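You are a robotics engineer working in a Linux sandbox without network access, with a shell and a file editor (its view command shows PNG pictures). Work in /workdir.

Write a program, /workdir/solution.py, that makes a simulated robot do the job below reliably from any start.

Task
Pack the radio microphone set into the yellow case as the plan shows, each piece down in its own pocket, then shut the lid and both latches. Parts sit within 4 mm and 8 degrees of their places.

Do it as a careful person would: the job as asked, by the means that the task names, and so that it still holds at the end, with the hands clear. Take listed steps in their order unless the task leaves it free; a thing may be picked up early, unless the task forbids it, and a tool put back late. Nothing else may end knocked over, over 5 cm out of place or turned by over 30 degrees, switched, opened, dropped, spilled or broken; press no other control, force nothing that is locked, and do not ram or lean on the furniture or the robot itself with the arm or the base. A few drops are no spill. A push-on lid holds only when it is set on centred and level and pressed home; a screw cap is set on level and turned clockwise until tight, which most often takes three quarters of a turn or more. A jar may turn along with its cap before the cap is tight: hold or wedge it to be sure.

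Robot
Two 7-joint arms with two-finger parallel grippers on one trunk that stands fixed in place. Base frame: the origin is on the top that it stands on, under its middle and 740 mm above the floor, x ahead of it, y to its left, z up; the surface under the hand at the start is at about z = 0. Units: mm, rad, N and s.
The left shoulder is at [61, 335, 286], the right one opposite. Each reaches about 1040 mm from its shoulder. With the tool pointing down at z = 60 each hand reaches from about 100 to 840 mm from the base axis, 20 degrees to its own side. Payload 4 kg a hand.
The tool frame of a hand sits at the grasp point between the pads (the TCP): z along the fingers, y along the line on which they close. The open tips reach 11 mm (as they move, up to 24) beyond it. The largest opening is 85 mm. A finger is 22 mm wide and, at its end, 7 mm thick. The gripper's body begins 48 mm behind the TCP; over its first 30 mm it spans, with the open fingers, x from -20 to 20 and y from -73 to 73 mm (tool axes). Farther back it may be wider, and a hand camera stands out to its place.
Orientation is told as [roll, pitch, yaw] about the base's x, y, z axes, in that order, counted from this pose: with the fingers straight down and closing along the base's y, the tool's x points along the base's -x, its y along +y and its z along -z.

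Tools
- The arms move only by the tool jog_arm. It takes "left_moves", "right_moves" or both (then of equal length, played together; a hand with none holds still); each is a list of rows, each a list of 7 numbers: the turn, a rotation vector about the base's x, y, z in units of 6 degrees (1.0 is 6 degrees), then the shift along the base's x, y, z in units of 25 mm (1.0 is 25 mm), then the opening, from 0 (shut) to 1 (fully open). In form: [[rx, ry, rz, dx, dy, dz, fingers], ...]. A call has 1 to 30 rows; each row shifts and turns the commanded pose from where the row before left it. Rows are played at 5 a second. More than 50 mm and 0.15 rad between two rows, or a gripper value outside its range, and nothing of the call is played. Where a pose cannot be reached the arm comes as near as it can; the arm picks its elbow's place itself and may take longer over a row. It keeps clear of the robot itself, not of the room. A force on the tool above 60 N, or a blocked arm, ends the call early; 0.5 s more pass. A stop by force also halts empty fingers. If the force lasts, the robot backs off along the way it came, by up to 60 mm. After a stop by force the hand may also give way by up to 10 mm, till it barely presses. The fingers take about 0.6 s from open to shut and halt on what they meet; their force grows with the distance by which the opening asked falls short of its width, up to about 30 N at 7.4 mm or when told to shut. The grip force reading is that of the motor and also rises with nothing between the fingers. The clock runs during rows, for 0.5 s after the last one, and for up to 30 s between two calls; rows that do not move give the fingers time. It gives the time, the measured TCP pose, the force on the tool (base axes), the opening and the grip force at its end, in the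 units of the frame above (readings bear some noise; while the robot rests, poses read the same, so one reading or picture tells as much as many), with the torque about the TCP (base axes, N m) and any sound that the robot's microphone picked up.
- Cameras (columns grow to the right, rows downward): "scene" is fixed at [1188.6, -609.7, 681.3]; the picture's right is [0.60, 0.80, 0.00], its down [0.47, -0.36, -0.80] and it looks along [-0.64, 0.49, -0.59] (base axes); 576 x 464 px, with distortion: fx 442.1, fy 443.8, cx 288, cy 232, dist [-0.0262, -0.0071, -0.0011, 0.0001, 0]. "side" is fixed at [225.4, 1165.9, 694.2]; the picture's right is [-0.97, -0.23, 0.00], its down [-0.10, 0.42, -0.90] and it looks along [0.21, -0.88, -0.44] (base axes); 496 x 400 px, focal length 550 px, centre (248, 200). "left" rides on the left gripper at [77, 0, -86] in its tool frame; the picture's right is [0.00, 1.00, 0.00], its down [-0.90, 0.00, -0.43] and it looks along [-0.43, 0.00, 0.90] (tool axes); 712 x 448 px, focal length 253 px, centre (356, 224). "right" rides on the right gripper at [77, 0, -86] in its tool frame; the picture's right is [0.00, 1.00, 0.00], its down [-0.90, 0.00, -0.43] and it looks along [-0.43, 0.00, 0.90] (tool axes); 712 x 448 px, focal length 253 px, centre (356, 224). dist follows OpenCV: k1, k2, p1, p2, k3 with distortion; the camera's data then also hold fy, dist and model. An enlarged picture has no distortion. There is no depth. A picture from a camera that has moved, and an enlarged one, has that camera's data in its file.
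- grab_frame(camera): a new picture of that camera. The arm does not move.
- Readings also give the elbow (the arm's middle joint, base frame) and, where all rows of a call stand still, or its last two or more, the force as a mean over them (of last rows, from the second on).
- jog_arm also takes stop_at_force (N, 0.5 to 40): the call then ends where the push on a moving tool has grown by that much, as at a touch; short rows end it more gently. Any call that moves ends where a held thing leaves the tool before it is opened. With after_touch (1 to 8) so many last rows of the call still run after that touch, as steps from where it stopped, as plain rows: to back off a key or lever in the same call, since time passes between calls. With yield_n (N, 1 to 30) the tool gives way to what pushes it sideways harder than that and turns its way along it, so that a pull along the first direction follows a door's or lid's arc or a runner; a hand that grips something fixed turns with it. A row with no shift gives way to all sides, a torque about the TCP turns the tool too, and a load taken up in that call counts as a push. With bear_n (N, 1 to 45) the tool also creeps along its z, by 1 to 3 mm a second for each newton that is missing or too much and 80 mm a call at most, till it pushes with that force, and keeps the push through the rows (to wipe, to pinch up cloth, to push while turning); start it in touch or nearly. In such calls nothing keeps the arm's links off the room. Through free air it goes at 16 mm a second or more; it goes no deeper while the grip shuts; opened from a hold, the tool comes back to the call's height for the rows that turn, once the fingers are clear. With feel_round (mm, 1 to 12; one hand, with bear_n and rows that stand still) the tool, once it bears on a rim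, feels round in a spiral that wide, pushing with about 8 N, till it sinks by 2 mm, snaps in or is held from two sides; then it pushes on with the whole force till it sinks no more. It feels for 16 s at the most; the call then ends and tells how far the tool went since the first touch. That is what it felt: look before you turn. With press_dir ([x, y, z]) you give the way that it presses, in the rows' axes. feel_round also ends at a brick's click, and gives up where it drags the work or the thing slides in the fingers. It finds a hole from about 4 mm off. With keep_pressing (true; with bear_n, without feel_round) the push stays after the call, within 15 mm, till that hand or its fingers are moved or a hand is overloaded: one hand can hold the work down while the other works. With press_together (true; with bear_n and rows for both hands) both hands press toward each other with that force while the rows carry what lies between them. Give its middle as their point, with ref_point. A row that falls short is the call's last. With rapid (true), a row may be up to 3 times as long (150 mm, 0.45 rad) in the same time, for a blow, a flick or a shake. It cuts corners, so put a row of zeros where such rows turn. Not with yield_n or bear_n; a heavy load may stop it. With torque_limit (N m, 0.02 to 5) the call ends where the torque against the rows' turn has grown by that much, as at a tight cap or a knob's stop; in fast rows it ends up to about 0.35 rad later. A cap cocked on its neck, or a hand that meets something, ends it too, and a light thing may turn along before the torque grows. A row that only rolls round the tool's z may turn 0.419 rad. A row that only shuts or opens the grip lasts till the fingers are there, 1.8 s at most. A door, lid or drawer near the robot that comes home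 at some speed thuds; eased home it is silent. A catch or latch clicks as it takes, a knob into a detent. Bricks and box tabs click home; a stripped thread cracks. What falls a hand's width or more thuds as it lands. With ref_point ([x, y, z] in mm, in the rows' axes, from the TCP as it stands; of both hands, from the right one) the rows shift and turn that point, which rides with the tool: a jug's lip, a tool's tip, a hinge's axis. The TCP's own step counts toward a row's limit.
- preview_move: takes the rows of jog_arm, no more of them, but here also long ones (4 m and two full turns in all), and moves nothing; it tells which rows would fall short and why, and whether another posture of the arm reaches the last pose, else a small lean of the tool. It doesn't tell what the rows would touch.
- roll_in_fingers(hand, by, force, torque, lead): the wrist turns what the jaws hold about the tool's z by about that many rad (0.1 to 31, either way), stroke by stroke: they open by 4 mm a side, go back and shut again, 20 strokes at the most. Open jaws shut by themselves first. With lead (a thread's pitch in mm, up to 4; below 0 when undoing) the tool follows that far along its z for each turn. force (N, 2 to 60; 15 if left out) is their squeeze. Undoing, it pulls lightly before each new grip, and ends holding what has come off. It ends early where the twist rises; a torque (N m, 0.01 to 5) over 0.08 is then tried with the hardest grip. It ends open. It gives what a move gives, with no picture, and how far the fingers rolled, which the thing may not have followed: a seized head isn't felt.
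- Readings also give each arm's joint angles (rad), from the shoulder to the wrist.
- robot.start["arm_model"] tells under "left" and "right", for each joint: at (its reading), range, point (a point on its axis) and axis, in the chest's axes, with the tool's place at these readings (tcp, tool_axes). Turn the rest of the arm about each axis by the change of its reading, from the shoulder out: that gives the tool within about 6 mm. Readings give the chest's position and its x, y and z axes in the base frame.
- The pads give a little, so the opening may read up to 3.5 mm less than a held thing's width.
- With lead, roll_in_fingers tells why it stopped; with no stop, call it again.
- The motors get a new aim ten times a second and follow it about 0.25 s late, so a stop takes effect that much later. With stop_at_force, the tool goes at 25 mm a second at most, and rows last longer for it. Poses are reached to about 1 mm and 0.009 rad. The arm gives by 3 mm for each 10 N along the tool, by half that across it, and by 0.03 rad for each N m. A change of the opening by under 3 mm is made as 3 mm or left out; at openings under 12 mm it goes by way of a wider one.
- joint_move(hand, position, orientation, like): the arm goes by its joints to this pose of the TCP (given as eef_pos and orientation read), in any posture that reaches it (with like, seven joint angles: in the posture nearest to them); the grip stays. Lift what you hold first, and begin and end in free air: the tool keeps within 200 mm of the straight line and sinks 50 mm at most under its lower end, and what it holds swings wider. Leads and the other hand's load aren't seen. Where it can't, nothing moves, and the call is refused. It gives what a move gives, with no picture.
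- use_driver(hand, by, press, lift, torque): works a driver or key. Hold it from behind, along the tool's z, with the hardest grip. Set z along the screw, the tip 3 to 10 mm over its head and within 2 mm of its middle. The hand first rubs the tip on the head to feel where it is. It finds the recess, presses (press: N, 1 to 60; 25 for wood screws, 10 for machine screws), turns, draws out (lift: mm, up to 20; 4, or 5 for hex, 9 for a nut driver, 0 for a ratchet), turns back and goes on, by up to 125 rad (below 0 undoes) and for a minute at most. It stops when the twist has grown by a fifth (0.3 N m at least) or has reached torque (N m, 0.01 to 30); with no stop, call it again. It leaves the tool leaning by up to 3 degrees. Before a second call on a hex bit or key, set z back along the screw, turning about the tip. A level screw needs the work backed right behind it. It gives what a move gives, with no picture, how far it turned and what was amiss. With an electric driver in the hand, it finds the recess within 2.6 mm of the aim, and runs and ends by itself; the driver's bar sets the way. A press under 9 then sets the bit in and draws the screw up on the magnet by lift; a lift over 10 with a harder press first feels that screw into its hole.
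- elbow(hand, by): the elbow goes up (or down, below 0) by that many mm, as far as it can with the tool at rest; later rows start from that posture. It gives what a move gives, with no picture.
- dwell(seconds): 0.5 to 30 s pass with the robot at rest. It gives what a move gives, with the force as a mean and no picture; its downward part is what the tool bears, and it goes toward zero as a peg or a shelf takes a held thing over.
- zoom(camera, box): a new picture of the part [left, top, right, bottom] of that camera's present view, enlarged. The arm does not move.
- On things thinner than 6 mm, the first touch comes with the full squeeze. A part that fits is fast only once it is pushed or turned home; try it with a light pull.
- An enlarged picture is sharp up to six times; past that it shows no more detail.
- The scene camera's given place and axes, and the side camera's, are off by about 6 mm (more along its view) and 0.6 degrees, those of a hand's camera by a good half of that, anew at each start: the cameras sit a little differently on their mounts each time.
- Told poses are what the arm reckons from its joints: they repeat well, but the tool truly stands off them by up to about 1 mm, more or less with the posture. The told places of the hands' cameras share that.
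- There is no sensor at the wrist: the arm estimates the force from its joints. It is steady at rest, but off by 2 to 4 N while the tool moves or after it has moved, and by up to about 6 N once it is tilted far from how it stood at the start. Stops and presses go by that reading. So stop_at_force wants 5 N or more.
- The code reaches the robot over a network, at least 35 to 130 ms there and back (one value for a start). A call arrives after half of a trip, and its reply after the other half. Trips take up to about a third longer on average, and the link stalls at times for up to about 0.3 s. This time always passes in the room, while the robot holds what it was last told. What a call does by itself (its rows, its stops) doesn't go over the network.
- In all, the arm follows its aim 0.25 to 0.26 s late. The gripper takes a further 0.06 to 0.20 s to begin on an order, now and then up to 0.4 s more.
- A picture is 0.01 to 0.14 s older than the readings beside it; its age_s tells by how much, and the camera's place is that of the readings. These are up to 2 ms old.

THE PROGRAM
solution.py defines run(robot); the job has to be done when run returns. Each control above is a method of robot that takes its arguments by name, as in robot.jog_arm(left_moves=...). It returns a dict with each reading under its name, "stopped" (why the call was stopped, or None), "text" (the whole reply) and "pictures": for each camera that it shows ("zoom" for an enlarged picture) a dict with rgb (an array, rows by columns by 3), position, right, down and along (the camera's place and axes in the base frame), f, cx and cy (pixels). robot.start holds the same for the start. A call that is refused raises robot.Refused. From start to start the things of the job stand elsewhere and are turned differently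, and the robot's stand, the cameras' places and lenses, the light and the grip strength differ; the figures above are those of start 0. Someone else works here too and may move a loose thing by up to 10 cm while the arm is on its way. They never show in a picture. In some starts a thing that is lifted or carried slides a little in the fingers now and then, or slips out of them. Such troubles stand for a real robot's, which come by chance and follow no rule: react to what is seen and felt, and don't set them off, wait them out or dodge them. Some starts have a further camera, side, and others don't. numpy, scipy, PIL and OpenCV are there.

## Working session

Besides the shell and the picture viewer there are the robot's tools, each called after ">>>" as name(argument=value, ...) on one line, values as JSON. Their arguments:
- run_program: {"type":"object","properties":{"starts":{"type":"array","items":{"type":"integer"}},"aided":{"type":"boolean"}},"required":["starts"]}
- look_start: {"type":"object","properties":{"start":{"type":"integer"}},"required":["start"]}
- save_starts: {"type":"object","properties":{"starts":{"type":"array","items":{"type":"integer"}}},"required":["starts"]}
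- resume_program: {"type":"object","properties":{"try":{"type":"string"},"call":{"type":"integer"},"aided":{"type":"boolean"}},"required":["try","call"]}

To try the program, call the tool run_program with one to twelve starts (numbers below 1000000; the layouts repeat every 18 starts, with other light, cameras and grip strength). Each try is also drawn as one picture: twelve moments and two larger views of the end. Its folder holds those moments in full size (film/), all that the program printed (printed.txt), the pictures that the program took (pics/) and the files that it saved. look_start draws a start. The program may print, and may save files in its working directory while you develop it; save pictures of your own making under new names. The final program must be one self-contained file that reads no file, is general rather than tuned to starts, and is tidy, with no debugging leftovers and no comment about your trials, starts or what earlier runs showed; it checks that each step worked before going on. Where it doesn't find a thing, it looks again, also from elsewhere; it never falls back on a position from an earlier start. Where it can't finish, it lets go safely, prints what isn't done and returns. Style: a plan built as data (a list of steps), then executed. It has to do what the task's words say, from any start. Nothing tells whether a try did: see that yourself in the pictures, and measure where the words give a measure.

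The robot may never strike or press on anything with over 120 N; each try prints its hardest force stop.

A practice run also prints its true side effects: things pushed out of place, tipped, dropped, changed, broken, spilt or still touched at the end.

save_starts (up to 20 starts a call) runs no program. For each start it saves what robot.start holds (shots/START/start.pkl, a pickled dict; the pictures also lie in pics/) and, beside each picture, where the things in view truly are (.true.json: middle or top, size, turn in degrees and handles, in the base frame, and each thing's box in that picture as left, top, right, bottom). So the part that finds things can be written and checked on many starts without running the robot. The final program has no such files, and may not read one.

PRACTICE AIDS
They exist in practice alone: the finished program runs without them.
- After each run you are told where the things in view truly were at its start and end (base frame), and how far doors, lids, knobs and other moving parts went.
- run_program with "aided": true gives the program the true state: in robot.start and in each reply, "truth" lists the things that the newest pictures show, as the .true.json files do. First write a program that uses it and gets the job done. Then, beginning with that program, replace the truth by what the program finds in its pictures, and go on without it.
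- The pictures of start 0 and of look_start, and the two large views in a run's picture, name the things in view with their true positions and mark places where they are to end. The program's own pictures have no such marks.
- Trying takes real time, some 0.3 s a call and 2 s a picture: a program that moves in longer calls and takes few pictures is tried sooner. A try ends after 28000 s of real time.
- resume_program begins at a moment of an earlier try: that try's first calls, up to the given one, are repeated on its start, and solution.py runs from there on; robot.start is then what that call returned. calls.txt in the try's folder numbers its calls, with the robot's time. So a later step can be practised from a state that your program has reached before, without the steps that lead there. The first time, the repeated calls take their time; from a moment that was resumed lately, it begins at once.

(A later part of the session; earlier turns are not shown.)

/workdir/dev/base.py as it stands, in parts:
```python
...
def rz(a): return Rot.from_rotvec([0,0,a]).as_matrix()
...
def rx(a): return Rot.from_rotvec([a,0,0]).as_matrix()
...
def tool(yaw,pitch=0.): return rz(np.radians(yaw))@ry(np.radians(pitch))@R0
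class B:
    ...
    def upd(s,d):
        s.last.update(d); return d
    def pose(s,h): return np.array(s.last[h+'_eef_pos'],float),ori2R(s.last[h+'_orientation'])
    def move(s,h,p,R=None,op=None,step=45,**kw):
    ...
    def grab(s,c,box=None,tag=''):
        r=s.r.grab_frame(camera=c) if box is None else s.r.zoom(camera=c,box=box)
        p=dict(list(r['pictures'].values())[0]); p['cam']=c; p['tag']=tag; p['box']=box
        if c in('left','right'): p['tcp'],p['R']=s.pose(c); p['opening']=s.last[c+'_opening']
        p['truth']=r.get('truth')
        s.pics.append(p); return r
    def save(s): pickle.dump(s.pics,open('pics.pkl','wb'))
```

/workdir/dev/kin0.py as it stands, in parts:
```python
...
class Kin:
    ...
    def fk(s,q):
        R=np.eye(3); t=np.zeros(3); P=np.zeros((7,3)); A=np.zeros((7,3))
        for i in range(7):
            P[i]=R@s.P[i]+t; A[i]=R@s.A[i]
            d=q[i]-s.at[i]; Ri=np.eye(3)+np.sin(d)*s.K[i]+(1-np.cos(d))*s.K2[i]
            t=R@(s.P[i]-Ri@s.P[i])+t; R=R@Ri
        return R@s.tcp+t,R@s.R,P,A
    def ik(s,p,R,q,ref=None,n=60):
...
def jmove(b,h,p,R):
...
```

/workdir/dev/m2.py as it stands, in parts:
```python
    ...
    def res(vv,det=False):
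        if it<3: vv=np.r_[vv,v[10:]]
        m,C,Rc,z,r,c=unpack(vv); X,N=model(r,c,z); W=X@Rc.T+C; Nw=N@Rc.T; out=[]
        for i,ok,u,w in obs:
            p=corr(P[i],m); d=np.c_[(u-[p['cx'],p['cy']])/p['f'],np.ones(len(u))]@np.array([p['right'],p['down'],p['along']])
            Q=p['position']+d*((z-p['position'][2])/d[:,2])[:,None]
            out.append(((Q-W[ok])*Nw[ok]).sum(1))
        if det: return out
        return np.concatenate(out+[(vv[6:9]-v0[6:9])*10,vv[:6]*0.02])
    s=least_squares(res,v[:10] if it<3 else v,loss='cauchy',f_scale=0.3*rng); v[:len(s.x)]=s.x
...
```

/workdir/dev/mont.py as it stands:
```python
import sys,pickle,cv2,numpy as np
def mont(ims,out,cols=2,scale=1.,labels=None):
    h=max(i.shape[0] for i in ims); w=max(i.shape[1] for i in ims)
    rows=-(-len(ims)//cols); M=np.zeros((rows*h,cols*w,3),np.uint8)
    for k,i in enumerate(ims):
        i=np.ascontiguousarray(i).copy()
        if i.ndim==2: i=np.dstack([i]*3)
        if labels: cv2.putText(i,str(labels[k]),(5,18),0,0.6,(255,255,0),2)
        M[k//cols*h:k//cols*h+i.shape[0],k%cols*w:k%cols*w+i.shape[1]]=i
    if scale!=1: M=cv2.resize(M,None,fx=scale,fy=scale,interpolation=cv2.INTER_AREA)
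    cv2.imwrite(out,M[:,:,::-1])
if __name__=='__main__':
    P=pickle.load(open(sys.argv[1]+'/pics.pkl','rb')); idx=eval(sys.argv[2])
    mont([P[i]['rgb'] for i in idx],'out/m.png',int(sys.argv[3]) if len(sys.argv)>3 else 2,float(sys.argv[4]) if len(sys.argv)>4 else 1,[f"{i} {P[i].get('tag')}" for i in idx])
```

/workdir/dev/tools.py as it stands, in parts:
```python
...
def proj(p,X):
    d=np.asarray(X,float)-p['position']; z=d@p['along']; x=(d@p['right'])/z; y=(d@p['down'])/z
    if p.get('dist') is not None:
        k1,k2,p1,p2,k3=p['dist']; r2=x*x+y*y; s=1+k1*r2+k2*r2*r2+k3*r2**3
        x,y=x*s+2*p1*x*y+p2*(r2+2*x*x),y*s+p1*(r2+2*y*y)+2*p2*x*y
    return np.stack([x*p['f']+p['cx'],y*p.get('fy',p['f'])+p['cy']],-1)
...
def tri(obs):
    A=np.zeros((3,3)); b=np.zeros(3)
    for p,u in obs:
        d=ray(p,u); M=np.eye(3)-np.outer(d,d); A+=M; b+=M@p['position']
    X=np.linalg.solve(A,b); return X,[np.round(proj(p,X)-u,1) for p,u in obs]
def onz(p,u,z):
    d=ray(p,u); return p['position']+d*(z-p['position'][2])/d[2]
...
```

```bash
cd /workdir; sed -i 's/vv\[:6\]\*0.02\])/vv[:6]*0.02,(vv[10:]-v0[10:])*0.05])/; s/loss=.cauchy./loss="soft_l1"/' dev/m2.py; python3 dev/m2.py 2>&1 | grep -v -i warn | tail -16
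```

```text
8 [ 3.8300e+00 -3.5000e-01 -3.9500e+00  3.0000e-01  1.0300e+00  2.2800e+00
  3.9100e+02 -9.4000e+01  4.6841e+02  4.5920e+01] 0.1557947973104965 5789
0 342 0.31 -0.23 0.1 | 1 365 0.18 -0.12 0.1 | 2 125 0.1 0.02 0.01 | 3 185 0.1 0.1 0.09 | 4 127 0.1 0.1 0.1 | 5 165 0.08 0.01 -0.03 | 6 191 0.09 0.07 0.04 | 7 128 0.1 0.09 0.0 | 8 249 0.38 -0.33 0.2 | 9 313 0.15 -0.11 0.04 | 10 126 0.06 -0.02 0.02 | 11 226 0.1 0.07 0.02 | 12 155 0.12 0.07 0.04 | 13 124 0.02 -0.01 0.02 | 14 220 0.09 0.09 0.02 | 15 138 0.14 0.17 -0.06 | 19 282 0.28 -0.18 0.11 | 20 294 0.11 -0.09 0.01 | 21 143 0.11 0.19 0.0 | 22 175 0.19 0.22 -0.08 | 23 125 0.19 0.23 -0.08 | 24 91 0.1 0.1 -0.1 | 25 133 0.11 0.19 0.0 | 26 74 0.19 0.2 0.0 | 16 298 0.28 -0.18 -0.5 | 27 235 0.32 -0.12 0.12 | 30 244 0.43 -0.26 0.09 | 31 375 0.2 0.03 -0.14 | 33 83 0.42 0.04 0.3 | 
rec [-74.9  77.1 142.9  44.9]
ada [46.6 77.1 72.7 38.7]
p1 [-112.7   23.    59.2   24.4]
p2 [-33.7  22.9  60.7  24.7]
c1 [42.4 23.1 38.7 22.5]
c2 [108.7  23.1  38.8  22.4]
rh [-116.7  -29.3   54.3   50.4]
rb [-13.6 -29.2 152.1  33. ]
bh [118.1 -83.2  53.3  50.5]
bb [ 15.1 -83.2 153.5  33. ]
[[ 120.8   77.1   44.3]
 [ 118.7  -29.    44.5]
 [-117.8  -83.3   44.2]]
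```

```bash
cd /workdir; cat >> dev/tools.py <<'E'
def corr(p,m):
    q=dict(p); Rc=np.array([p['right'],p['down'],p['along']]).T
    R=Rc@Rot.from_rotvec(np.asarray(m[3:])/300).as_matrix()
    q['position']=p['position']+Rc@m[:3]; q['right'],q['down'],q['along']=R.T; return q
def boxl(lo,hi):
    L=[]
    for a in range(3):
        for i in(0,1):
            for j in(0,1):
                p=np.zeros((2,3)); p[:,a]=lo[a],hi[a]; p[:,(a+1)%3]=(lo,hi)[i][(a+1)%3]; p[:,(a+2)%3]=(lo,hi)[j][(a+2)%3]; L.append(p)
    return np.array(L)
def draw(p,L,im=None,col=(255,0,255)):
    im=p['rgb'].copy() if im is None else im
    for l in L:
        W=np.linspace(l[0],l[1],12); W=W[(W-p['position'])@p['along']>5]
        if len(W)>1: cv2.polylines(im,[np.clip((proj(p,W)-0.5)*16,-1e6,1e6).astype(np.int32)],False,col,1,cv2.LINE_AA,4)
    return im
E
cat > dev/m3.py <<'E'
from tools import *
P=pickle.load(open('runs/004_start4/pics.pkl','rb')); v=np.load('out/v4.npy')
P=[corr(p,v[:6]) for p in P]; C=np.r_[v[6:8],0]; Rc=rz(v[8]/200)
W=lambda X:X@Rc.T+C
Rl=rx(-np.radians(100)); piv=np.array([0,125,62.])
lid=lambda X:W((X-piv)@Rl.T+piv)
lat=lambda X,x:W(X@rx(np.radians(70)).T+[x,-131,22])
L=np.concatenate([W(boxl([-165,-125,0],[165,125,62])),lid(boxl([-165,-125,62],[165,125,112])),lid(boxl([-30,-155,83],[30,-125,92]))]+[lat(boxl([-22,-2,0],[22,2,62]),x) for x in(-100,100)])
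P4=P
if __name__=='__main__':
    mont([draw(P[i],L) for i in(31,32,28,29)],'out/m.png')
    def t(*o): X,e=tri([(P[i],u) for i,u in o]); print(X.round(1),(Rc.T@(X-C)).round(1),e)
    t((33,(490,633-448)),(34,(1112-712,613-448)))
    print(onz(P[33],(490,660-448),40),onz(P[34],(1105-712,612-448),40))
    print('tape',onz(P[33],(567,630-448),48),onz(P[34],(1155-712,638-448),48))
E
python3 dev/m3.py
```

```text
[ 36.9 -19.3  43.6] [300.4 201.9  43.6] [array([-3. ,  6.4]), array([ 5.9, -2.4])]
[-3.09143273 -1.13249924 40.        ] [28.82806649  3.85745673 40.        ]
tape [ -45.67450813 -123.16324339   48.        ] [ -30.35887987 -115.77803265   48.        ]
```

View /workdir/out/m.png

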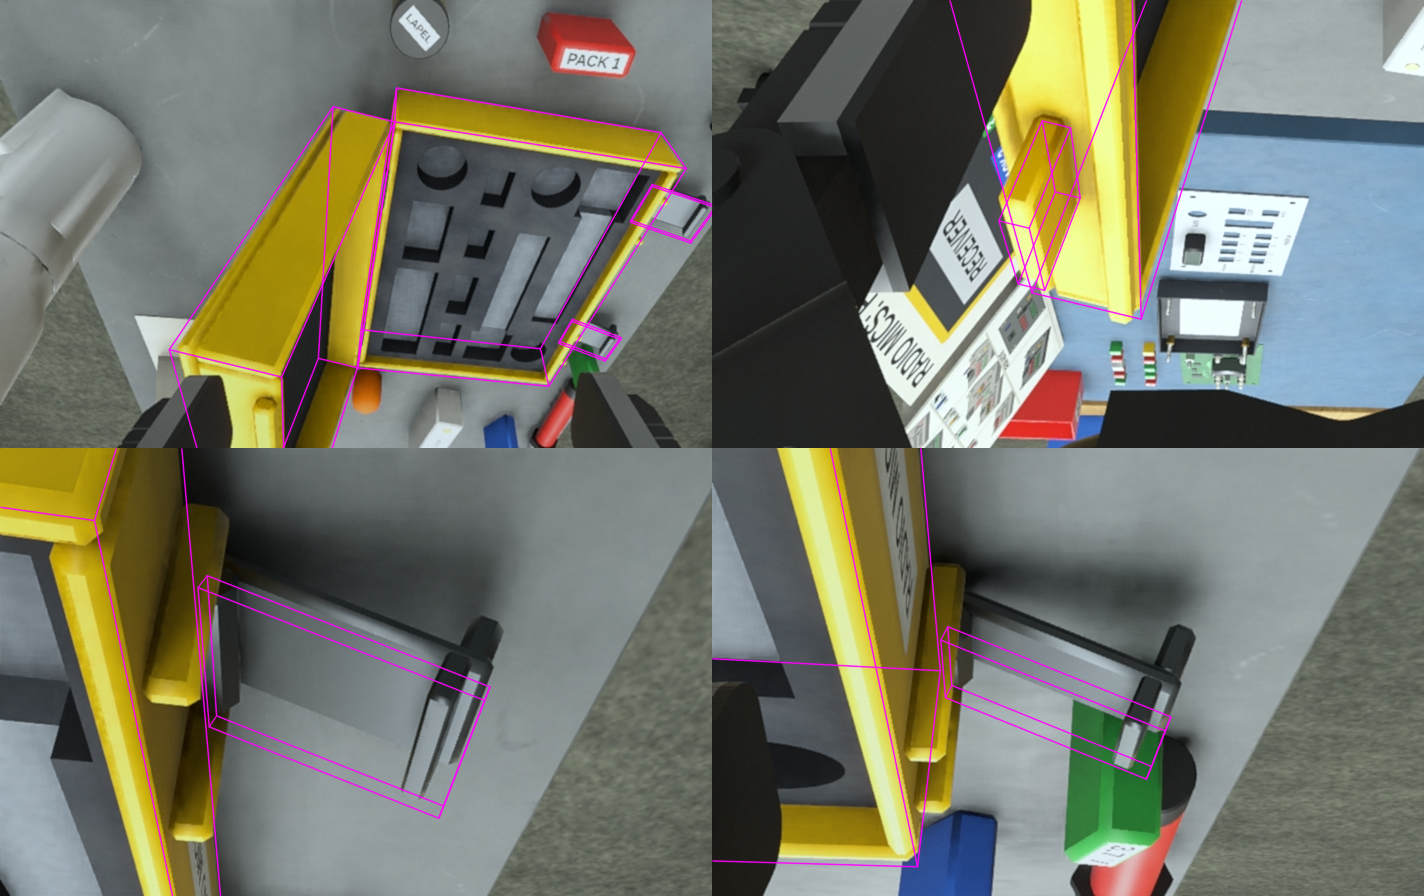

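```bash
cd /workdir; cat > dev/m4.py <<'E'
from m3 import *
def onx(p,u,x):
    d=Rc.T@ray(p,u); o=Rc.T@(p['position']-C); return o+d*(x-o[0])/d[0]
def tolat(X): return rx(-np.radians(70))@(X-[0,-131,22])
for u in [(232,562),(492,662),(500,622),(480,618),(455,655),(438,700),(450,700),(478,700),(465,645)]:
    X=onx(P[28],(u[0],u[1]-448),120); print(u,X.round(1),tolat(X).round(1))
for u in [(968,592),(1180,680),(1190,628),(1175,628),(1150,675),(1130,720),(1165,712)]:
    X=onx(P[29],(u[0]-712,u[1]-448),-80); print(u,X.round(1),tolat(X).round(1))
def t(*o):
    X,e=tri([(P[i],u) for i,u in o]); X=Rc.T@(X-C); print(X.round(1),(Rl.T@(X-piv)+piv).round(1),e)
t((17,(949-712,697-448)),(32,(1003-712,200)))
t((17,(1168-712,695-448)),(32,(1045-712,290)))
print('latch top',[ (Rc.T@(onz(P[20],u,33)-C)).round(1) for u in((627,555-448),(615,603-448))])
S={s:pickle.load(open(f'shots/{s}/start.pkl','rb'))['pictures'] for s in range(18)}
def cyl(c,r,z0,z1):
    a=np.linspace(0,2*np.pi,17); X=np.c_[c[0]+r*np.cos(a),c[1]+r*np.sin(a)]
    return np.array([[np.r_[X[i],z],np.r_[X[i+1],z]] for i in range(16) for z in(z0,z1)])
L=np.concatenate([cyl((0,0),50,0,40),boxl([-15,-15,0],[15,15,1000]),cyl((60,330),46,0,150),cyl((60,-330),46,0,150)])
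ims=[]
def crop(p,im,X,w=100):
    u=proj(p,X).astype(int); im=cv2.copyMakeBorder(im,200,200,200,200,0); return cv2.resize(im[u[1]+200-w:u[1]+200+w,u[0]+200-w:u[0]+200+w],(448,448),interpolation=cv2.INTER_CUBIC)
for p in (P[33],P[34],S[7]['scene'],S[11]['scene'],S[12]['scene'],S[10]['scene']):
    ims.append(crop(p,draw(p,L),[0,0,60]))
mont(ims,'out/m.png',3)
E
python3 dev/m4.py
```

```text
(232, 562) [ 120.  -135.8   12.7] [120.  -10.4   1.3]
(492, 662) [ 120.  -191.5   32.3] [120.  -11.   60.4]
(500, 622) [ 120.  -194.1   20.1] [120.  -23.4  58.6]
(480, 618) [ 120.  -189.6   19.7] [120.  -22.2  54.3]
(455, 655) [ 120.  -183.5   31.7] [120.   -8.9  52.6]
(438, 700) [ 120.  -179.5   44.6] [120.    4.6  53.3]
(450, 700) [ 120.  -182.    44.2] [120.    3.4  55.5]
(478, 700) [ 120.  -187.8   43.3] [120.    0.6  60.7]
(465, 645) [ 120.  -185.8   28.4] [120.  -12.7  53.7]
(968, 592) [ -80.  -135.7    9.2] [-80.  -13.6   0.1]
(1180, 680) [ -80.  -192.4   30.5] [-80.  -13.   60.6]
(1190, 628) [ -80.  -194.9   15.7] [-80.  -27.8  57.9]
(1175, 628) [ -80.  -190.8   15.9] [-80.  -26.2  54.1]
(1150, 675) [ -80.  -184.5   29.6] [-80.  -11.2  52.8]
(1130, 720) [ -80.  -179.7   42. ] [-80.    2.1  52.6]
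(1165, 712) [ -80.  -188.6   39.4] [-80.   -3.4  60.1]
[ 36.  202.3 329.9] [  36.  -152.3   91.6] [array([-1.1, -3.7]), array([-0.9,  4.2])]
[-34.7 194.9 331.7] [ -34.7 -152.8   84. ] [array([0.8, 3.5]), array([ 0.6, -3.3])]
latch top [array([ 118.8, -189.2,   33. ]), array([  84.1, -191.7,   33. ])]
```

View /workdir/out/m.png

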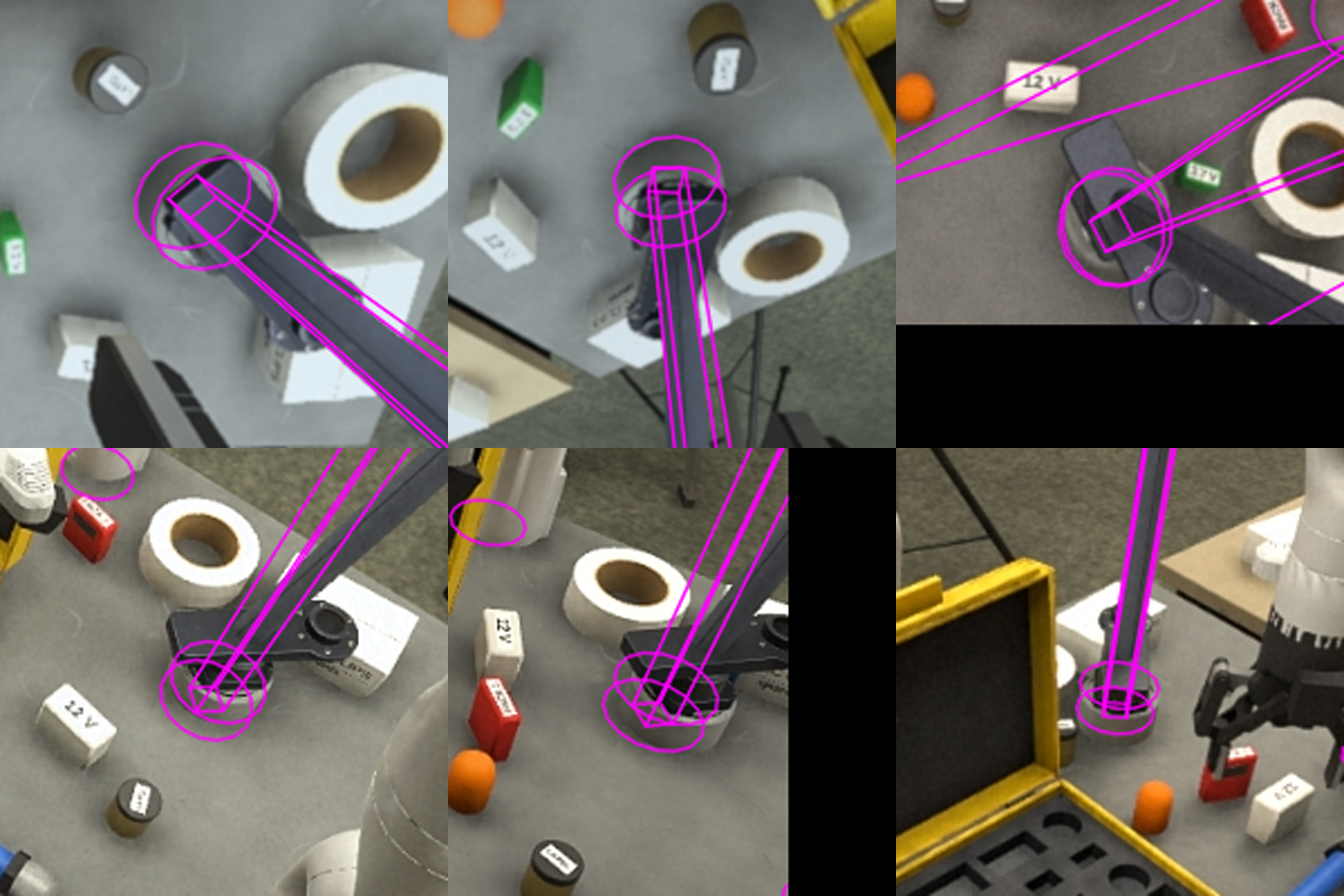

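```bash
cd /workdir; cat > dev/m5.py <<'E'
from m3 import *
S={s:pickle.load(open(f'shots/{s}/start.pkl','rb'))['pictures'] for s in range(18)}
def un(p,u): return proj(p,[0,0,60]).astype(int)-100+np.array(u)/2.24
def t(*o):
    X,e=tri([(p,un(p,u)) for p,u in o]); print(X.round(1),e)
a,b,c=S[7]['scene'],S[11]['scene'],S[12]['scene']
t((a,(167,137)),(b,(169,207)),(c,(184,219)))
t((a,(216,117)),(b,(169,165)),(c,(175,186)))
t((a,(281,295)),(b,(330,177)),(c,(335,185)))
def online(p,u):
    d=ray(p,un(p,u)); o=p['position']; return (o+d*(-o[1])/d[1]).round(0)
print([online(b,u) for u in((255,160),(440,15))],[online(c,u) for u in((280,170),(335,85))])
def cyl(c,r,z0,z1):
    a=np.linspace(0,2*np.pi,17); X=np.c_[c[0]+r*np.cos(a),c[1]+r*np.sin(a)]
    return np.array([[np.r_[X[i],z],np.r_[X[i+1],z]] for i in range(16) for z in(z0,z1)])
L=np.concatenate([cyl((-10,0),48,0,40),boxl([-140,-30,85],[60,30,100]),np.array([[[-20,0,100],[-200,0,900]]])])
ims=[]
for s,cn in((2,'side'),(12,'side'),(8,'side'),(14,'side'),(6,'scene'),(3,'scene')):
    p=S[s][cn]; ims.append(draw(p,L))
mont(ims,'out/m.png',3)
E
python3 dev/m5.py
```

```text
[ 80.   19.1 113.8] [array([0.3, 2.3]), array([-0.2,  4.2]), array([-4.5, -4.9])]
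[ 72.6 -24.6 119.1] [array([0. , 3.9]), array([-0.6,  5. ]), array([-5.3, -6.4])]
[-72.6   1.8 131.4] [array([-0.5,  4.9]), array([-4.4,  5. ]), array([-6.1, -7.1])]
[array([ 15.,   0., 184.]), array([-57.,   0., 389.])] [array([-25.,   0., 134.]), array([-36.,   0., 236.])]
```

View /workdir/out/m.png

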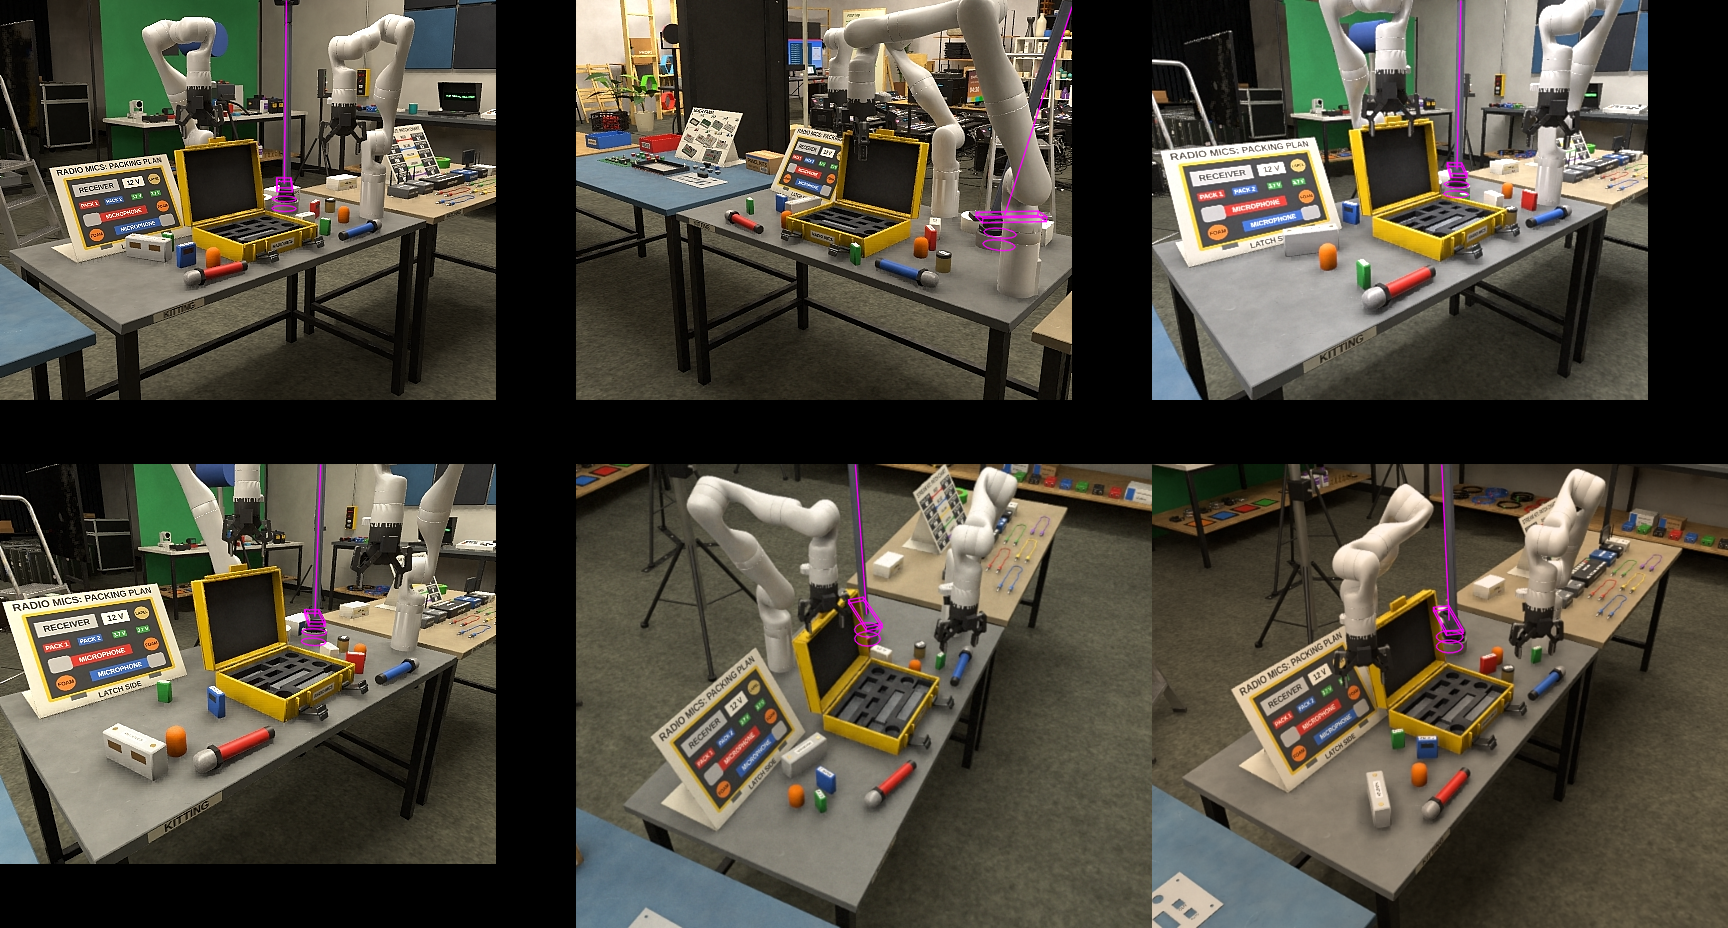

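```bash
cd /workdir; cat > dev/k1.py <<'E'
from tools import *
exec(open('dev/kin0.py').read())
import re
st=pickle.load(open('shots/4/start.pkl','rb')); k=Kin(st,'left')
Q=[np.array(eval(re.search(r' q (\[.*?\])',l).group(1))) for l in open('runs/004_start4/printed.txt') if re.match(r'j?move left',l)]
for a,b in zip(Q,Q[1:]):
    pa,Ra,_,_=k.fk(a); pb,Rb,_,_=k.fk(b); w=Rot.from_matrix(Rb@Ra.T).as_rotvec(); q=a.copy()
    for t in np.linspace(0,1,40)[1:]: q,e=k.ik(pa+(pb-pa)*t,Rot.from_rotvec(w*t).as_matrix()@Ra,q,None,3)
    print(a,b,q.round(2),(k.fk(b)[2][3]-k.fk(q)[2][3]).round(0), pb.round(1))
E
python3 dev/k1.py; ls -la --time-style=full-iso runs/004_start4/ runs/004_start4/pics | head -20; cat runs/004_start4/calls.txt | tail -3
```

```text
[ 0.831  0.553  0.     1.031 -0.002  1.557 -0.026] [ 0.892  0.48  -0.012  1.499  0.031  0.988 -0.117] [ 0.9   0.48 -0.    1.5   0.03  0.99 -0.11] [ 1.  1. -0.] [397.4 -87.4 229.7]
[ 0.892  0.48  -0.012  1.499  0.031  0.988 -0.117] [ 1.159  0.62   0.415  1.293 -0.068  1.269 -1.566] [ 1.17  0.62  0.43  1.29 -0.08  1.27 -1.56] [2. 2. 1.] [420.  -65.8 229.8]
[ 1.159  0.62   0.415  1.293 -0.068  1.269 -1.566] [ 0.56   0.66   0.168  1.124 -0.658  1.625 -1.126] [ 0.56  0.66  0.18  1.12 -0.66  1.63 -1.12] [0. 1. 0.] [434.  -52.  299.1]
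[ 0.56   0.66   0.168  1.124 -0.658  1.625 -1.126] [ 0.726  0.482  0.024  1.492 -0.033  0.998  0.113] [ 0.71  0.48  0.    1.49 -0.02  1.    0.1 ] [-2. -2.  0.] [462.8 -25.  230.3]
[ 0.726  0.482  0.024  1.492 -0.033  0.998  0.113] [ 0.555  0.827 -0.698  1.028  0.414  1.592  2.632] [ 0.56  0.82 -0.67  1.03  0.4   1.59  2.64] [ 3.  2. -2.] [405.1 -79.8 230.3]
[ 0.555  0.827 -0.698  1.028  0.414  1.592  2.632] [-0.047  0.45  -0.784  1.801  0.365  1.038  2.901] [-0.06  0.45 -0.8   1.8   0.37  1.04  2.89] [-2. -2.  1.] [409.1 132.  200.4]
[-0.047  0.45  -0.784  1.801  0.365  1.038  2.901] [ 0.74   0.4    0.34   2.457  0.632 -0.375  2.632] [ 0.7   0.4   0.28  2.46  0.58 -0.36  2.69] [-3. -7. -1.] [429.8 110.  120.8]
[ 0.74   0.4    0.34   2.457  0.632 -0.375  2.632] [-0.648  0.133 -1.573  1.62   0.131  1.52   2.843] [-0.6   0.04 -1.41  1.62  0.03  1.51  2.97] [31. 25. -3.] [274.3 112.2 379.9]
[-0.648  0.133 -1.573  1.62   0.131  1.52   2.843] [-0.719  0.105 -2.386  1.758  0.386  1.297  2.026] [-0.79  0.1  -2.44  1.76  0.38  1.29  2.04] [ 4. -0. -0.] [125.   -3.  379.6]
[-0.719  0.105 -2.386  1.758  0.386  1.297  2.026] [-1.255  0.019 -2.093  1.635  0.017  1.518 -0.035] [-1.21  0.02 -2.05  1.63  0.02  1.52 -0.04] [-1. -0. -0.] [251.   99.4 380.1]
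[-1.255  0.019 -2.093  1.635  0.017  1.518 -0.035] [-1.801 -0.445 -1.878  1.47  -0.513  2.044 -0.18 ] [-1.82 -0.42 -1.93  1.47 -0.5   2.03 -0.21] [-1. -9. -4.] [248.3  99.7 379.6]
runs/004_start4/:
total 34412
drwxr-xr-x 4 agent agent     4096 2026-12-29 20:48:51.358078564 +0000 .
drwxr-xr-x 5 agent agent     4096 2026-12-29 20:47:37.686075456 +0000 ..
-rw-r--r-- 1 agent agent     1099 1970-01-01 00:00:00.000000000 +0000 calls.txt
drwxr-xr-x 2 agent agent     4096 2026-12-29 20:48:51.350078563 +0000 film
-rw-r--r-- 1 agent agent  1594522 1970-01-01 00:00:00.000000000 +0000 film.png
drwxr-xr-x 2 agent agent     4096 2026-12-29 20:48:45.634079921 +0000 pics
-rw-r--r-- 1 agent agent 33602903 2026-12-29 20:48:45.702078325 +0000 pics.pkl
-rw-r--r-- 1 agent agent     5063 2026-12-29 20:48:43.258374862 +0000 printed.txt
-rw-r--r-- 1 agent agent     5849 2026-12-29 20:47:37.695251397 +0000 solution.py

runs/004_start4/pics:
total 14124
drwxr-xr-x 2 agent agent   4096 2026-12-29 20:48:45.634079921 +0000 .
drwxr-xr-x 4 agent agent   4096 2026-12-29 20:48:51.358078564 +0000 ..
-rw-r--r-- 1 agent agent    194 1970-01-01 00:00:00.000000000 +0000 000_left.json
-rw-r--r-- 1 agent agent 429600 1970-01-01 00:00:00.000000000 +0000 000_left.png
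-rw-r--r-- 1 agent agent    193 1970-01-01 00:00:00.000000000 +0000 000_right.json
-rw-r--r-- 1 agent agent 499407 1970-01-01 00:00:00.000000000 +0000 000_right.png
64 68.9 s dwell
65 70.0 s dwell
66 70.0 s grab_frame
```

```bash
cd /workdir; cat > dev/ex3.py <<'E'
def tipz(w): return 11+57.5*(np.sqrt(1-((w/2-5.7)/57.5)**2)-0.765)
def run(robot):
    b=B(robot)
    TT=robot.start['truth']
    def near(n,xy): return min([t for t in TT if t['name']==n],key=lambda t:np.hypot(*(np.array(t['centre'][:2])-xy)))
    C=np.array([391,-94,0.]); Y=134.19; Rc=rz(np.radians(Y))
    def proj(p,X):
        d=np.array(X)-p['position']; return np.array([d@p['right'],d@p['down']])/(d@p['along'])*p['f']+[p['cx'],p['cy']]
    def zoom(h,tag,X,z):
        p,R=b.pose(h); pos=p+R@[77,0,-86]
        u=proj(dict(position=pos,right=R[:,1],down=R@[-.903,0,-.43],along=R@[-.43,0,.903],f=253,cx=356,cy=224),X); w=np.array([356,224])/z
        u=np.clip(u,w,[712,448]-w); b.grab(h,[float(x) for x in np.r_[u-w,u+w]],tag)
    b.move('right',b.pose('right')[0]+[0,0,100])
    jmove(b,'right',[600,-400,400],tool(-135))
    jmove(b,'left',[400,200,300],tool(Y))
    zoom('right','grip',b.pose('left')[0]+[0,0,100],4)
    def pick_place(h,n,xy,w,ztip,gyaw,pocket,pyaw,off=0):
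        t=near(n,xy); P=np.array(t['centre']); P[2]=0; y=t['yaw']+gyaw if gyaw is not None else pyaw
        P+=rz(np.radians(t['yaw']))@[off,0,0]
        z=ztip+tipz(w)
        jmove(b,h,P+[0,0,200],tool(y))
        b.move(h,P+[0,0,120],op=min(1,(w+25)/85))
        zoom(h,n+' hover',t['centre'],2)
        b.move(h,P+[0,0,z],step=25)
        r=b.move(h,P+[0,0,z],op=0.); print(n,'opening',r[h+'_opening'],r[h+'_gripper_force'],r[h+'_contact_force'])
        zoom(h,n+' gripped',P+[0,0,ztip],1.5)
        b.move(h,P+[0,0,z+100])
        Q=C+Rc@[*pocket,0]
        b.move(h,Q+[0,0,z+100],tool(pyaw))
        r=b.move(h,Q+[0,0,z+55]); b.upd(robot.dwell(seconds=0.5)); print(b.last[h+'_contact_force'],b.last[h+'_ft_torque'],b.last[h+'_opening'])
        zoom(h,n+' over',Q+[0,0,60],1.5)
        r=b.move(h,Q+[0,0,z-2],step=5,stop_at_force=8); print(n,'floor',b.pose(h)[0][2]-z,r['stopped'],b.last[h+'_contact_force'])
        p=b.pose(h)[0]
        b.move(h,p,op=(w+8)/85)
        r=b.move(h,p+[0,0,110])
        zoom(h,n+' placed',Q+[0,0,60],2)
        for t in b.pics[-1]['truth']:
            if t['name']==n: print('  truth',t,(Rc.T@(t['centre']-C)).round(1))
    pick_place('left','blue vocal microphone',[323,233],30,4,0,(41.6+15,-83),Y,15)
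    pick_place('left','red belt pack',[234,83],22,46,0,(-113.5,23),Y)
    pick_place('left','windshield',[176,164],42,38,None,(118.7,-29),Y)
    pick_place('left','lapel tin',[146,-9],42,38,None,(120.8,77),Y)
    pick_place('left','spare cell',[100,135],20,40,0,(108.7,23),Y)
    b.move('left',[400,200,300])
    pick_place('right','red vocal microphone',[761,-183],30,4,0,(-40.7-15,-29),Y-180,15)
    pick_place('right','radio receiver',[643,-338],42,44,0,(-75,77),Y)
    pick_place('right','blue belt pack',[736,-270],22,46,0,(-33.7,23),Y)
    pick_place('right','spare cell',[636,-83],20,40,0,(42.4,23),Y-180)
    b.move('right',C+Rc@[-50,0,300])
    zoom('left','grip',b.pose('right')[0]+[0,0,100],3)
    b.grab('right',tag='end')
    b.save()
E
cat dev/base.py dev/kin0.py dev/ex3.py > solution.py
```

```text
(no output)
```

>>> run_program(starts=[4], aided=true)

```text
start 4: the program ran to its end; ended at 190 s after 143 calls; force stops 1, the hardest at 61 N; side effects: none; picture: runs/005_start4/film.png
truly, at the start (base frame, mm): yellow case middle [391.0, -94.0, 31.0], turned 134.0 degrees; radio receiver middle [643.0, -338.0, 32.0], turned 126.0 degrees; mains adapter middle [-40.0, 157.0, 28.0], turned -146.0 degrees; lapel tin middle [146.0, -9.0, 26.0], turned 7.0 degrees; red belt pack middle [234.0, 83.0, 33.0], turned 49.0 degrees; blue belt pack middle [736.0, -270.0, 33.0], turned 108.0 degrees; spare cell middle [636.0, -83.0, 29.0], turned -63.0 degrees; spare cell middle [100.0, 135.0, 29.0], turned 142.0 degrees; windshield middle [503.0, -358.0, 30.0], turned 1.0 degrees; windshield middle [176.0, 164.0, 30.0], turned -52.0 degrees; red vocal microphone middle [761.0, -183.0, 19.0], turned -45.0 degrees; blue vocal microphone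 middle [323.0, 233.0, 19.0], turned 132.0 degrees; yellow case lid middle [260.0, -221.0, 183.0], turned to 100.0 degrees (shut 0.0, open 100.0); yellow case right latch middle [442.0, 96.0, 23.0], turned to 70.0 degrees (shut 0.0, open 70.0); yellow case left latch middle [582.0, -47.0, 23.0], turned to 70.0 degrees (shut 0.0, open 70.0); packing plan middle [442.0, -584.0, 133.0], turned 137.0 degrees
truly, at the end (base frame, mm): yellow case middle [354.0, -141.0, 31.0], turned 162.0 degrees; radio receiver middle [372.0, -210.0, 76.0], turned 154.0 degrees; mains adapter middle [-40.0, 157.0, 28.0], turned -146.0 degrees; lapel tin middle [144.0, -94.0, 21.0], turned -126.0 degrees; red belt pack middle [381.0, -153.0, 59.0], turned 83.0 degrees; blue belt pack middle [262.0, -147.0, 81.0], turned 143.0 degrees; spare cell middle [656.0, -69.0, 29.0], turned -35.0 degrees; spare cell middle [100.0, 135.0, 29.0], turned 142.0 degrees; windshield middle [503.0, -358.0, 30.0], turned 4.0 degrees; windshield middle [176.0, 164.0, 30.0], turned -52.0 degrees; red vocal microphone middle [774.0, -183.0, 19.0], turned -45.0 degrees; blue vocal microphone middle [342.0, -46.0, 54.0], turned 162.0 degrees; yellow case lid middle [307.0, -289.0, 193.0], turned to 87.8 degrees (shut 0.0, open 100.0); yellow case left latch middle [501.0, -10.0, 23.0], turned to 70.0 degrees (shut 0.0, open 70.0); yellow case right latch middle [310.0, 50.0, 23.0], turned to 69.4 degrees (shut 0.0, open 70.0)
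truly, parts that move: yellow case lid turns from 0 (shut) to 100 (open) degrees: 100 at the start, 86 to 100 on the way, 87.8 at the end; yellow case right latch turns from 0 (shut) to 70 (open) degrees: 70 at the start, 69.3 to 70 on the way, 69.4 at the end; yellow case left latch turns from 0 (shut) to 70 (open) degrees: 70 at the start, 69.9 to 70 on the way, 70 at the end
0.15  0.21 -0.14] q [0.387, 0.857, -0.037, 0.881, 0.026, 1.405, 1.625] t 173.8 None
move right [636. -83. 120.] err [-0.9 -0.2  0.3] [-0.05  0.1   0.  ] q [0.382, 0.916, -0.045, 1.023, 0.035, 1.208, 1.616] F [2.4, 2.2, 0.4] t 174.9
move right [636.  -83.   64.4] err [ 3.3  1.2 13.2] [ 0.47 -1.05  0.4 ] q [0.391, 0.96, -0.023, 1.075, 0.017, 1.093, 1.635] F [-2.7, -2.5, 19.3] t 176.1
move right [636.  -83.   64.4] err [ 1.2 -0.1 14.6] [ 0.52 -1.6   0.74] q [0.387, 0.932, -0.028, 1.134, 0.024, 1.031, 1.642] F [-10.9, -5.9, 39.6] t 177.4
spare cell opening 41.5 30.9 [-10.9, -5.9, 39.6]
move right [636.  -83.  164.4] err [ -5.8  -5.1 -38.7] [-1.81  2.14  0.9 ] q [0.389, 0.894, -0.035, 1.052, 0.044, 1.199, 1.646] F [2.8, -2.5, -11.5] t 179.0
STOP stopped in row 5 (right hand): the held thing left the tool; the commanded pose is now the measured one
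move right [345.  -79.6 164.4] err [99.3  0.6 -2.3] [ 0.32 -0.03 -7.3 ] q [0.506, 0.506, -0.098, 1.688, 0.054, 0.946, 1.59] F [1.5, 0.3, 1.8] t 180.4
move right [345.  -79.6 119.4] err [-0.3 -0.3  0. ] [-0.06 -0.11 -0.  ] q [0.625, 0.433, -0.122, 2.009, 0.077, 0.698, 1.421] F [2.0, -0.4, 0.5] t 181.6
[1.7, 0.5, 0.8] [-0.06, 0.24, 0.07] 0.0
STOP stopped in row 12 (right hand): the force on the tool changed by as much as was asked; the commanded pose now lies on the row's line, as far along as the tool got
move right [345.  -79.6  62.4] err [ 0.1 -0.4  9.6] [0. 0. 0.] q [0.632, 0.536, -0.113, 2.054, 0.103, 0.555, 1.398] F [-0.1, -0.8, 4.5] t 185.7
spare cell floor 7.648508031183525 stopped in row 12 (right hand): the force on the tool changed by as much as was asked; the commanded pose now lies on the row's line, as far along as the tool got [-0.1, -0.8, 4.5]
move right [345.1 -80.   72. ] err [-0.9 -3.1 -0.1] [-0.39  0.14 -0.17] q [0.63, 0.534, -0.11, 2.058, 0.105, 0.557, 1.396] F [-0.1, -5.7, 4.0] t 186.7
move right [345.1 -80.  182. ] err [0.8 3.4 0.5] [ 0.38 -0.22  0.11] q [0.588, 0.328, -0.168, 1.909, 0.065, 0.904, 1.426] F [2.1, 2.2, 1.4] t 187.9
  truth {'name': 'spare cell', 'centre': [656.0, -69.0, 29.0], 'size': [36.0, 20.0, 58.0], 'yaw': -35.0, 'tilt': 0, 'foot_top_z': [0.0, 58.0]} [-166.8 -207.4   29. ]
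  truth {'name': 'spare cell', 'centre': [100.0, 135.0, 29.0], 'size': [36.0, 20.0, 58.0], 'yaw': 142.0, 'tilt': 0, 'foot_top_z': [0.0, 58.0]} [367.  49.  29.]
move right [ 425.9 -129.9  300. ] err [-0.2 -0.  -0.5] [0.02 0.16 0.  ] q [0.393, 0.278, -0.134, 1.56, 0.031, 1.304, 1.684] F [1.2, 0.1, 2.3] t 189.3
```

```bash
cd /workdir; grep -v '^like' runs/005_start4/printed.txt | sed 's/ q \[[^]]*\]//; s/the commanded pose.*got//; s/: the force on the tool changed by as much as was asked//; s/.size.*.yaw/yaw/' | cut -c1-170 | head -64
```

```text
move right [ 487.9 -240.1  411. ] err [-0.2  0.3  0.1] [ 0.11 -0.06  0.11] F [3.0, 1.6, 2.8] t 1.2
jmove right [ 600. -400.  400.] err [-0.1  0.5  0.1] [0.08 0.08 0.18] t 6.7 None
jmove left [400. 200. 300.] err [-0.1 -0.1 -0.4] [-0.16  0.    0.11] t 13.2 None
jmove left [313.  244.1 200. ] err [-0.5  0.4  0. ] [-0.09 -0.08  0.01] t 15.3 None
move left [313.  244.1 120. ] err [ 0.5 -0.1 -0.3] [0.09 0.24 0.  ] F [0.9, 1.2, 2.8] t 16.2
move left [313.  244.1  27.8] err [-0.8 -0.9  0.3] [-0.01 -0.16 -0.  ] F [1.9, -0.2, 1.9] t 17.8
move left [313.  244.1  27.8] err [0.9 0.7 0.2] [0. 0. 0.] F [1.2, -1.9, 0.9] t 19.1
blue vocal microphone opening 29.5 31.0 [1.2, -1.9, 0.9]
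move left [313.  244.1 127.8] err [-0.2 -0.3  0.2] [0. 0. 0.] F [0.8, 0.6, -2.9] t 20.5
move left [411.1   4.4 127.8] err [ 0.5 -0.  -0.4] [-0.21 -0.2  -0.12] F [-1.3, 1.7, -0.9] t 22.4
move left [411.1   4.4  82.8] err [-0.3  0.1  0.8] [ 0.08 -0.    0.  ] F [0.4, 0.8, -1.4] t 23.2
[0.4, 0.3, -1.1] [-0.13, 0.27, -0.04] 29.5
STOP stopped in row 5 (left hand); 
move left [411.1   4.4  25.8] err [-0.4  0.1 45.8] [ 0.    0.16 -0.  ] F [0.2, -0.9, 0.0] t 25.9
blue vocal microphone floor 43.84457092509234 stopped in row 5 (left hand);  [0.2, -0.9, 0.0]
move left [410.7   4.5  71.6] err [ 0.  -0.1  0. ] [-0.   -0.16  0.  ] F [0.2, -0.9, 2.5] t 27.3
move left [410.7   4.5 181.6] err [0.1 0.  0.6] [-0.08  0.08 -0.  ] F [-0.8, 0.2, 2.3] t 28.7
  truth {'name': 'blue vocal microphone', 'centre': [424.0, -4.0, 54.0], yaw': 135.0, 'tilt': 15, 'foot_top_z': [27.0, 80.0]} [ 41.5 -86.4  54. ]
jmove left [234.  83. 200.] err [-0.3  0.3  0. ] [-0.1  -0.29 -0.01] t 33.2 None
move left [234.  83. 120.] err [0.2 0.3 0.1] [0.35 0.23 0.12] F [1.4, 0.5, 3.8] t 34.2
move left [234.   83.   70.3] err [ 0.2 -0.7 -0.2] [-0.08 -0.09 -0.12] F [-1.6, 1.5, 1.4] t 35.2
move left [234.   83.   70.3] err [0.3 0.1 0. ] [-0.12  0.03 -0.  ] F [-1.7, 0.7, 1.0] t 36.9
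red belt pack opening 22.1 31.1 [-1.7, 0.7, 1.0]
move left [234.   83.  170.3] err [-0.5  0.8  0.4] [0.04 0.04 0.  ] F [0.4, 0.5, -1.1] t 38.3
move left [ 453.6 -191.4  170.3] err [ 0.5 -0.2  0.5] [ 0.28 -0.12  0.23] F [-0.5, 1.8, 0.6] t 41.1
move left [ 453.6 -191.4  125.3] err [ 0.1 -0.3 -1.1] [-0.36  0.21 -0.11] F [1.8, -0.2, 0.7] t 42.0
[1.6, -0.3, 0.4] [0.1, 0.21, 0.11] 22.1
STOP stopped in row 4 (left hand); 
move left [ 453.6 -191.4   68.3] err [ 0.1 -0.4 49.3] [-0.37 -0.52  0.  ] F [1.5, 0.3, 0.1] t 44.7
red belt pack floor 47.332281897192985 stopped in row 4 (left hand);  [1.5, 0.3, 0.1]
move left [ 453.7 -191.8  117.6] err [-0.5  0.5  0.2] [ 0.29  0.28 -0.  ] F [0.9, 0.1, 0.7] t 45.6
move left [ 453.7 -191.8  227.6] err [ 0.  -0.1  0.1] [0. 0. 0.] F [0.3, -0.1, 0.0] t 46.8
  truth {'name': 'red belt pack', 'centre': [450.0, -187.0, 68.0], yaw': 134.0, 'tilt': 25, 'foot_top_z': [26.0, 111.0]} [-107.8   22.5   68. ]
jmove left [176. 164. 200.] err [-0.2  0.3  0.4] [-0.29 -0.12  0.23] t 52.0 None
move left [176. 164. 120.] err [-0.1 -0.6  0. ] [ 0.28  0.12 -0.11] F [1.9, -0.6, 1.6] t 53.0
move left [176.  164.   60.4] err [ 0.5 -1.1 29.8] [0.08 0.08 0.06] F [0.5, 0.2, 2.1] t 57.9
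move left [176.  164.   60.4] err [ 1.2 -2.2 25.9] [ 0.33  0.16 -0.06] F [0.4, 1.6, 1.4] t 59.2
windshield opening 0.0 22.9 [0.4, 1.6, 1.4]
move left [176.  164.  160.4] err [ 0.5  0.5 -0.3] [-0.2  -0.04  0.  ] F [1.2, 0.2, 0.3] t 60.2
move left [329.1  11.3 160.4] err [ 0.6 -0.3 -0. ] [ 0.21  0.2  -0.  ] F [-0.6, 1.3, 3.0] t 61.9
move left [329.1  11.3 115.4] err [-1.1  0.1  0.5] [0. 0. 0.] F [-0.6, 0.3, 2.1] t 62.7
[-0.5, 0.6, 2.0] [-0.07, -0.05, 0.07] 0.0
move left [329.1  11.3  58.4] err [ 0.3  0.2 -1. ] [-0.   -0.   -0.11] F [1.2, 0.1, 0.9] t 66.8
windshield floor -3.039569199083587 None [1.2, 0.1, 0.9]
move left [329.4  11.5  57.4] err [-0.1  0.   2.8] [ 0.04 -0.2   0.11] F [-0.6, 1.9, 3.2] t 68.5
move left [329.4  11.5 167.4] err [ 0.7 -0.1 -1.8] [-0.24 -0.08 -0.11] F [0.9, 0.2, 0.8] t 69.7
  truth {'name': 'windshield', 'centre': [503.0, -358.0, 30.0], yaw': 1.0, 'tilt': 0, 'foot_top_z': [0.0, 60.0]} [-267.4  103.7   30. ]
  truth {'name': 'windshield', 'centre': [176.0, 164.0, 30.0], yaw': -52.0, 'tilt': 0, 'foot_top_z': [0.0, 60.0]} [334.9 -25.7  30. ]
jmove left [146.  -9. 200.] err [-0.4 -0.1  0.2] [ 0.12 -0.12 -0.  ] t 74.2 None
move left [146.  -9. 120.] err [-0.2  0.9 -0.8] [ 0.08 -0.   -0.  ] F [1.0, 0.7, 1.3] t 75.3
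move left [146.   -9.   60.4] err [0.7 0.8 2. ] [-2.51 -0.05  0.38] F [0.5, 9.2, 6.7] t 76.6
move left [146.   -9.   60.4] err [-0.1  0.5  1.6] [0.   0.16 0.23] F [1.9, 10.5, 8.0] t 78.0
lapel tin opening 41.5 30.9 [1.9, 10.5, 8.0]
move left [146.   -9.  160.4] err [ 0.2 -1.7 -3. ] [ 2.39 -0.06 -0.61] F [0.6, -0.3, 0.1] t 79.2
move left [251.6 -61.1 160.4] err [-4.2  1.   0.5] [-0.5  -0.47 -1.26] F [-7.7, 8.2, 3.2] t 80.4
move left [251.6 -61.1 115.4] err [ 6.8 -2.3  7.1] [0.45 0.27 1.66] F [3.2, 5.8, 18.0] t 81.4
[3.2, 5.5, 17.8] [-0.05, 0.38, 0.11] 41.3
STOP stopped in row 3 (left hand); 
move left [251.6 -61.1  58.4] err [ 5.8 -1.7 60.5] [-0.12 -0.04  0.06] F [3.7, -0.3, 0.4] t 83.7
lapel tin floor 58.46043080091642 stopped in row 3 (left hand);  [3.7, -0.3, 0.4]
move left [257.4 -62.8 118.9] err [-0.9  0.1  1.3] [-0.16  0.41 -0.52] F [3.2, 0.6, 0.2] t 84.7
move left [257.4 -62.8 228.9] err [-0.9 -0.1 -0.3] [ 0.16 -0.   -0.06] F [1.4, 0.5, 0.8] t 86.0
  truth {'name': 'lapel tin', 'centre': [254.0, -61.0, 88.0], yaw': -1.0, 'tilt': 0, 'foot_top_z': [62.0, 114.0]} [119.2  75.2  88. ]
jmove left [100. 135. 200.] err [-0.2  0.2 -0.3] [-0.14 -0.18 -0.14] t 88.6 None
```

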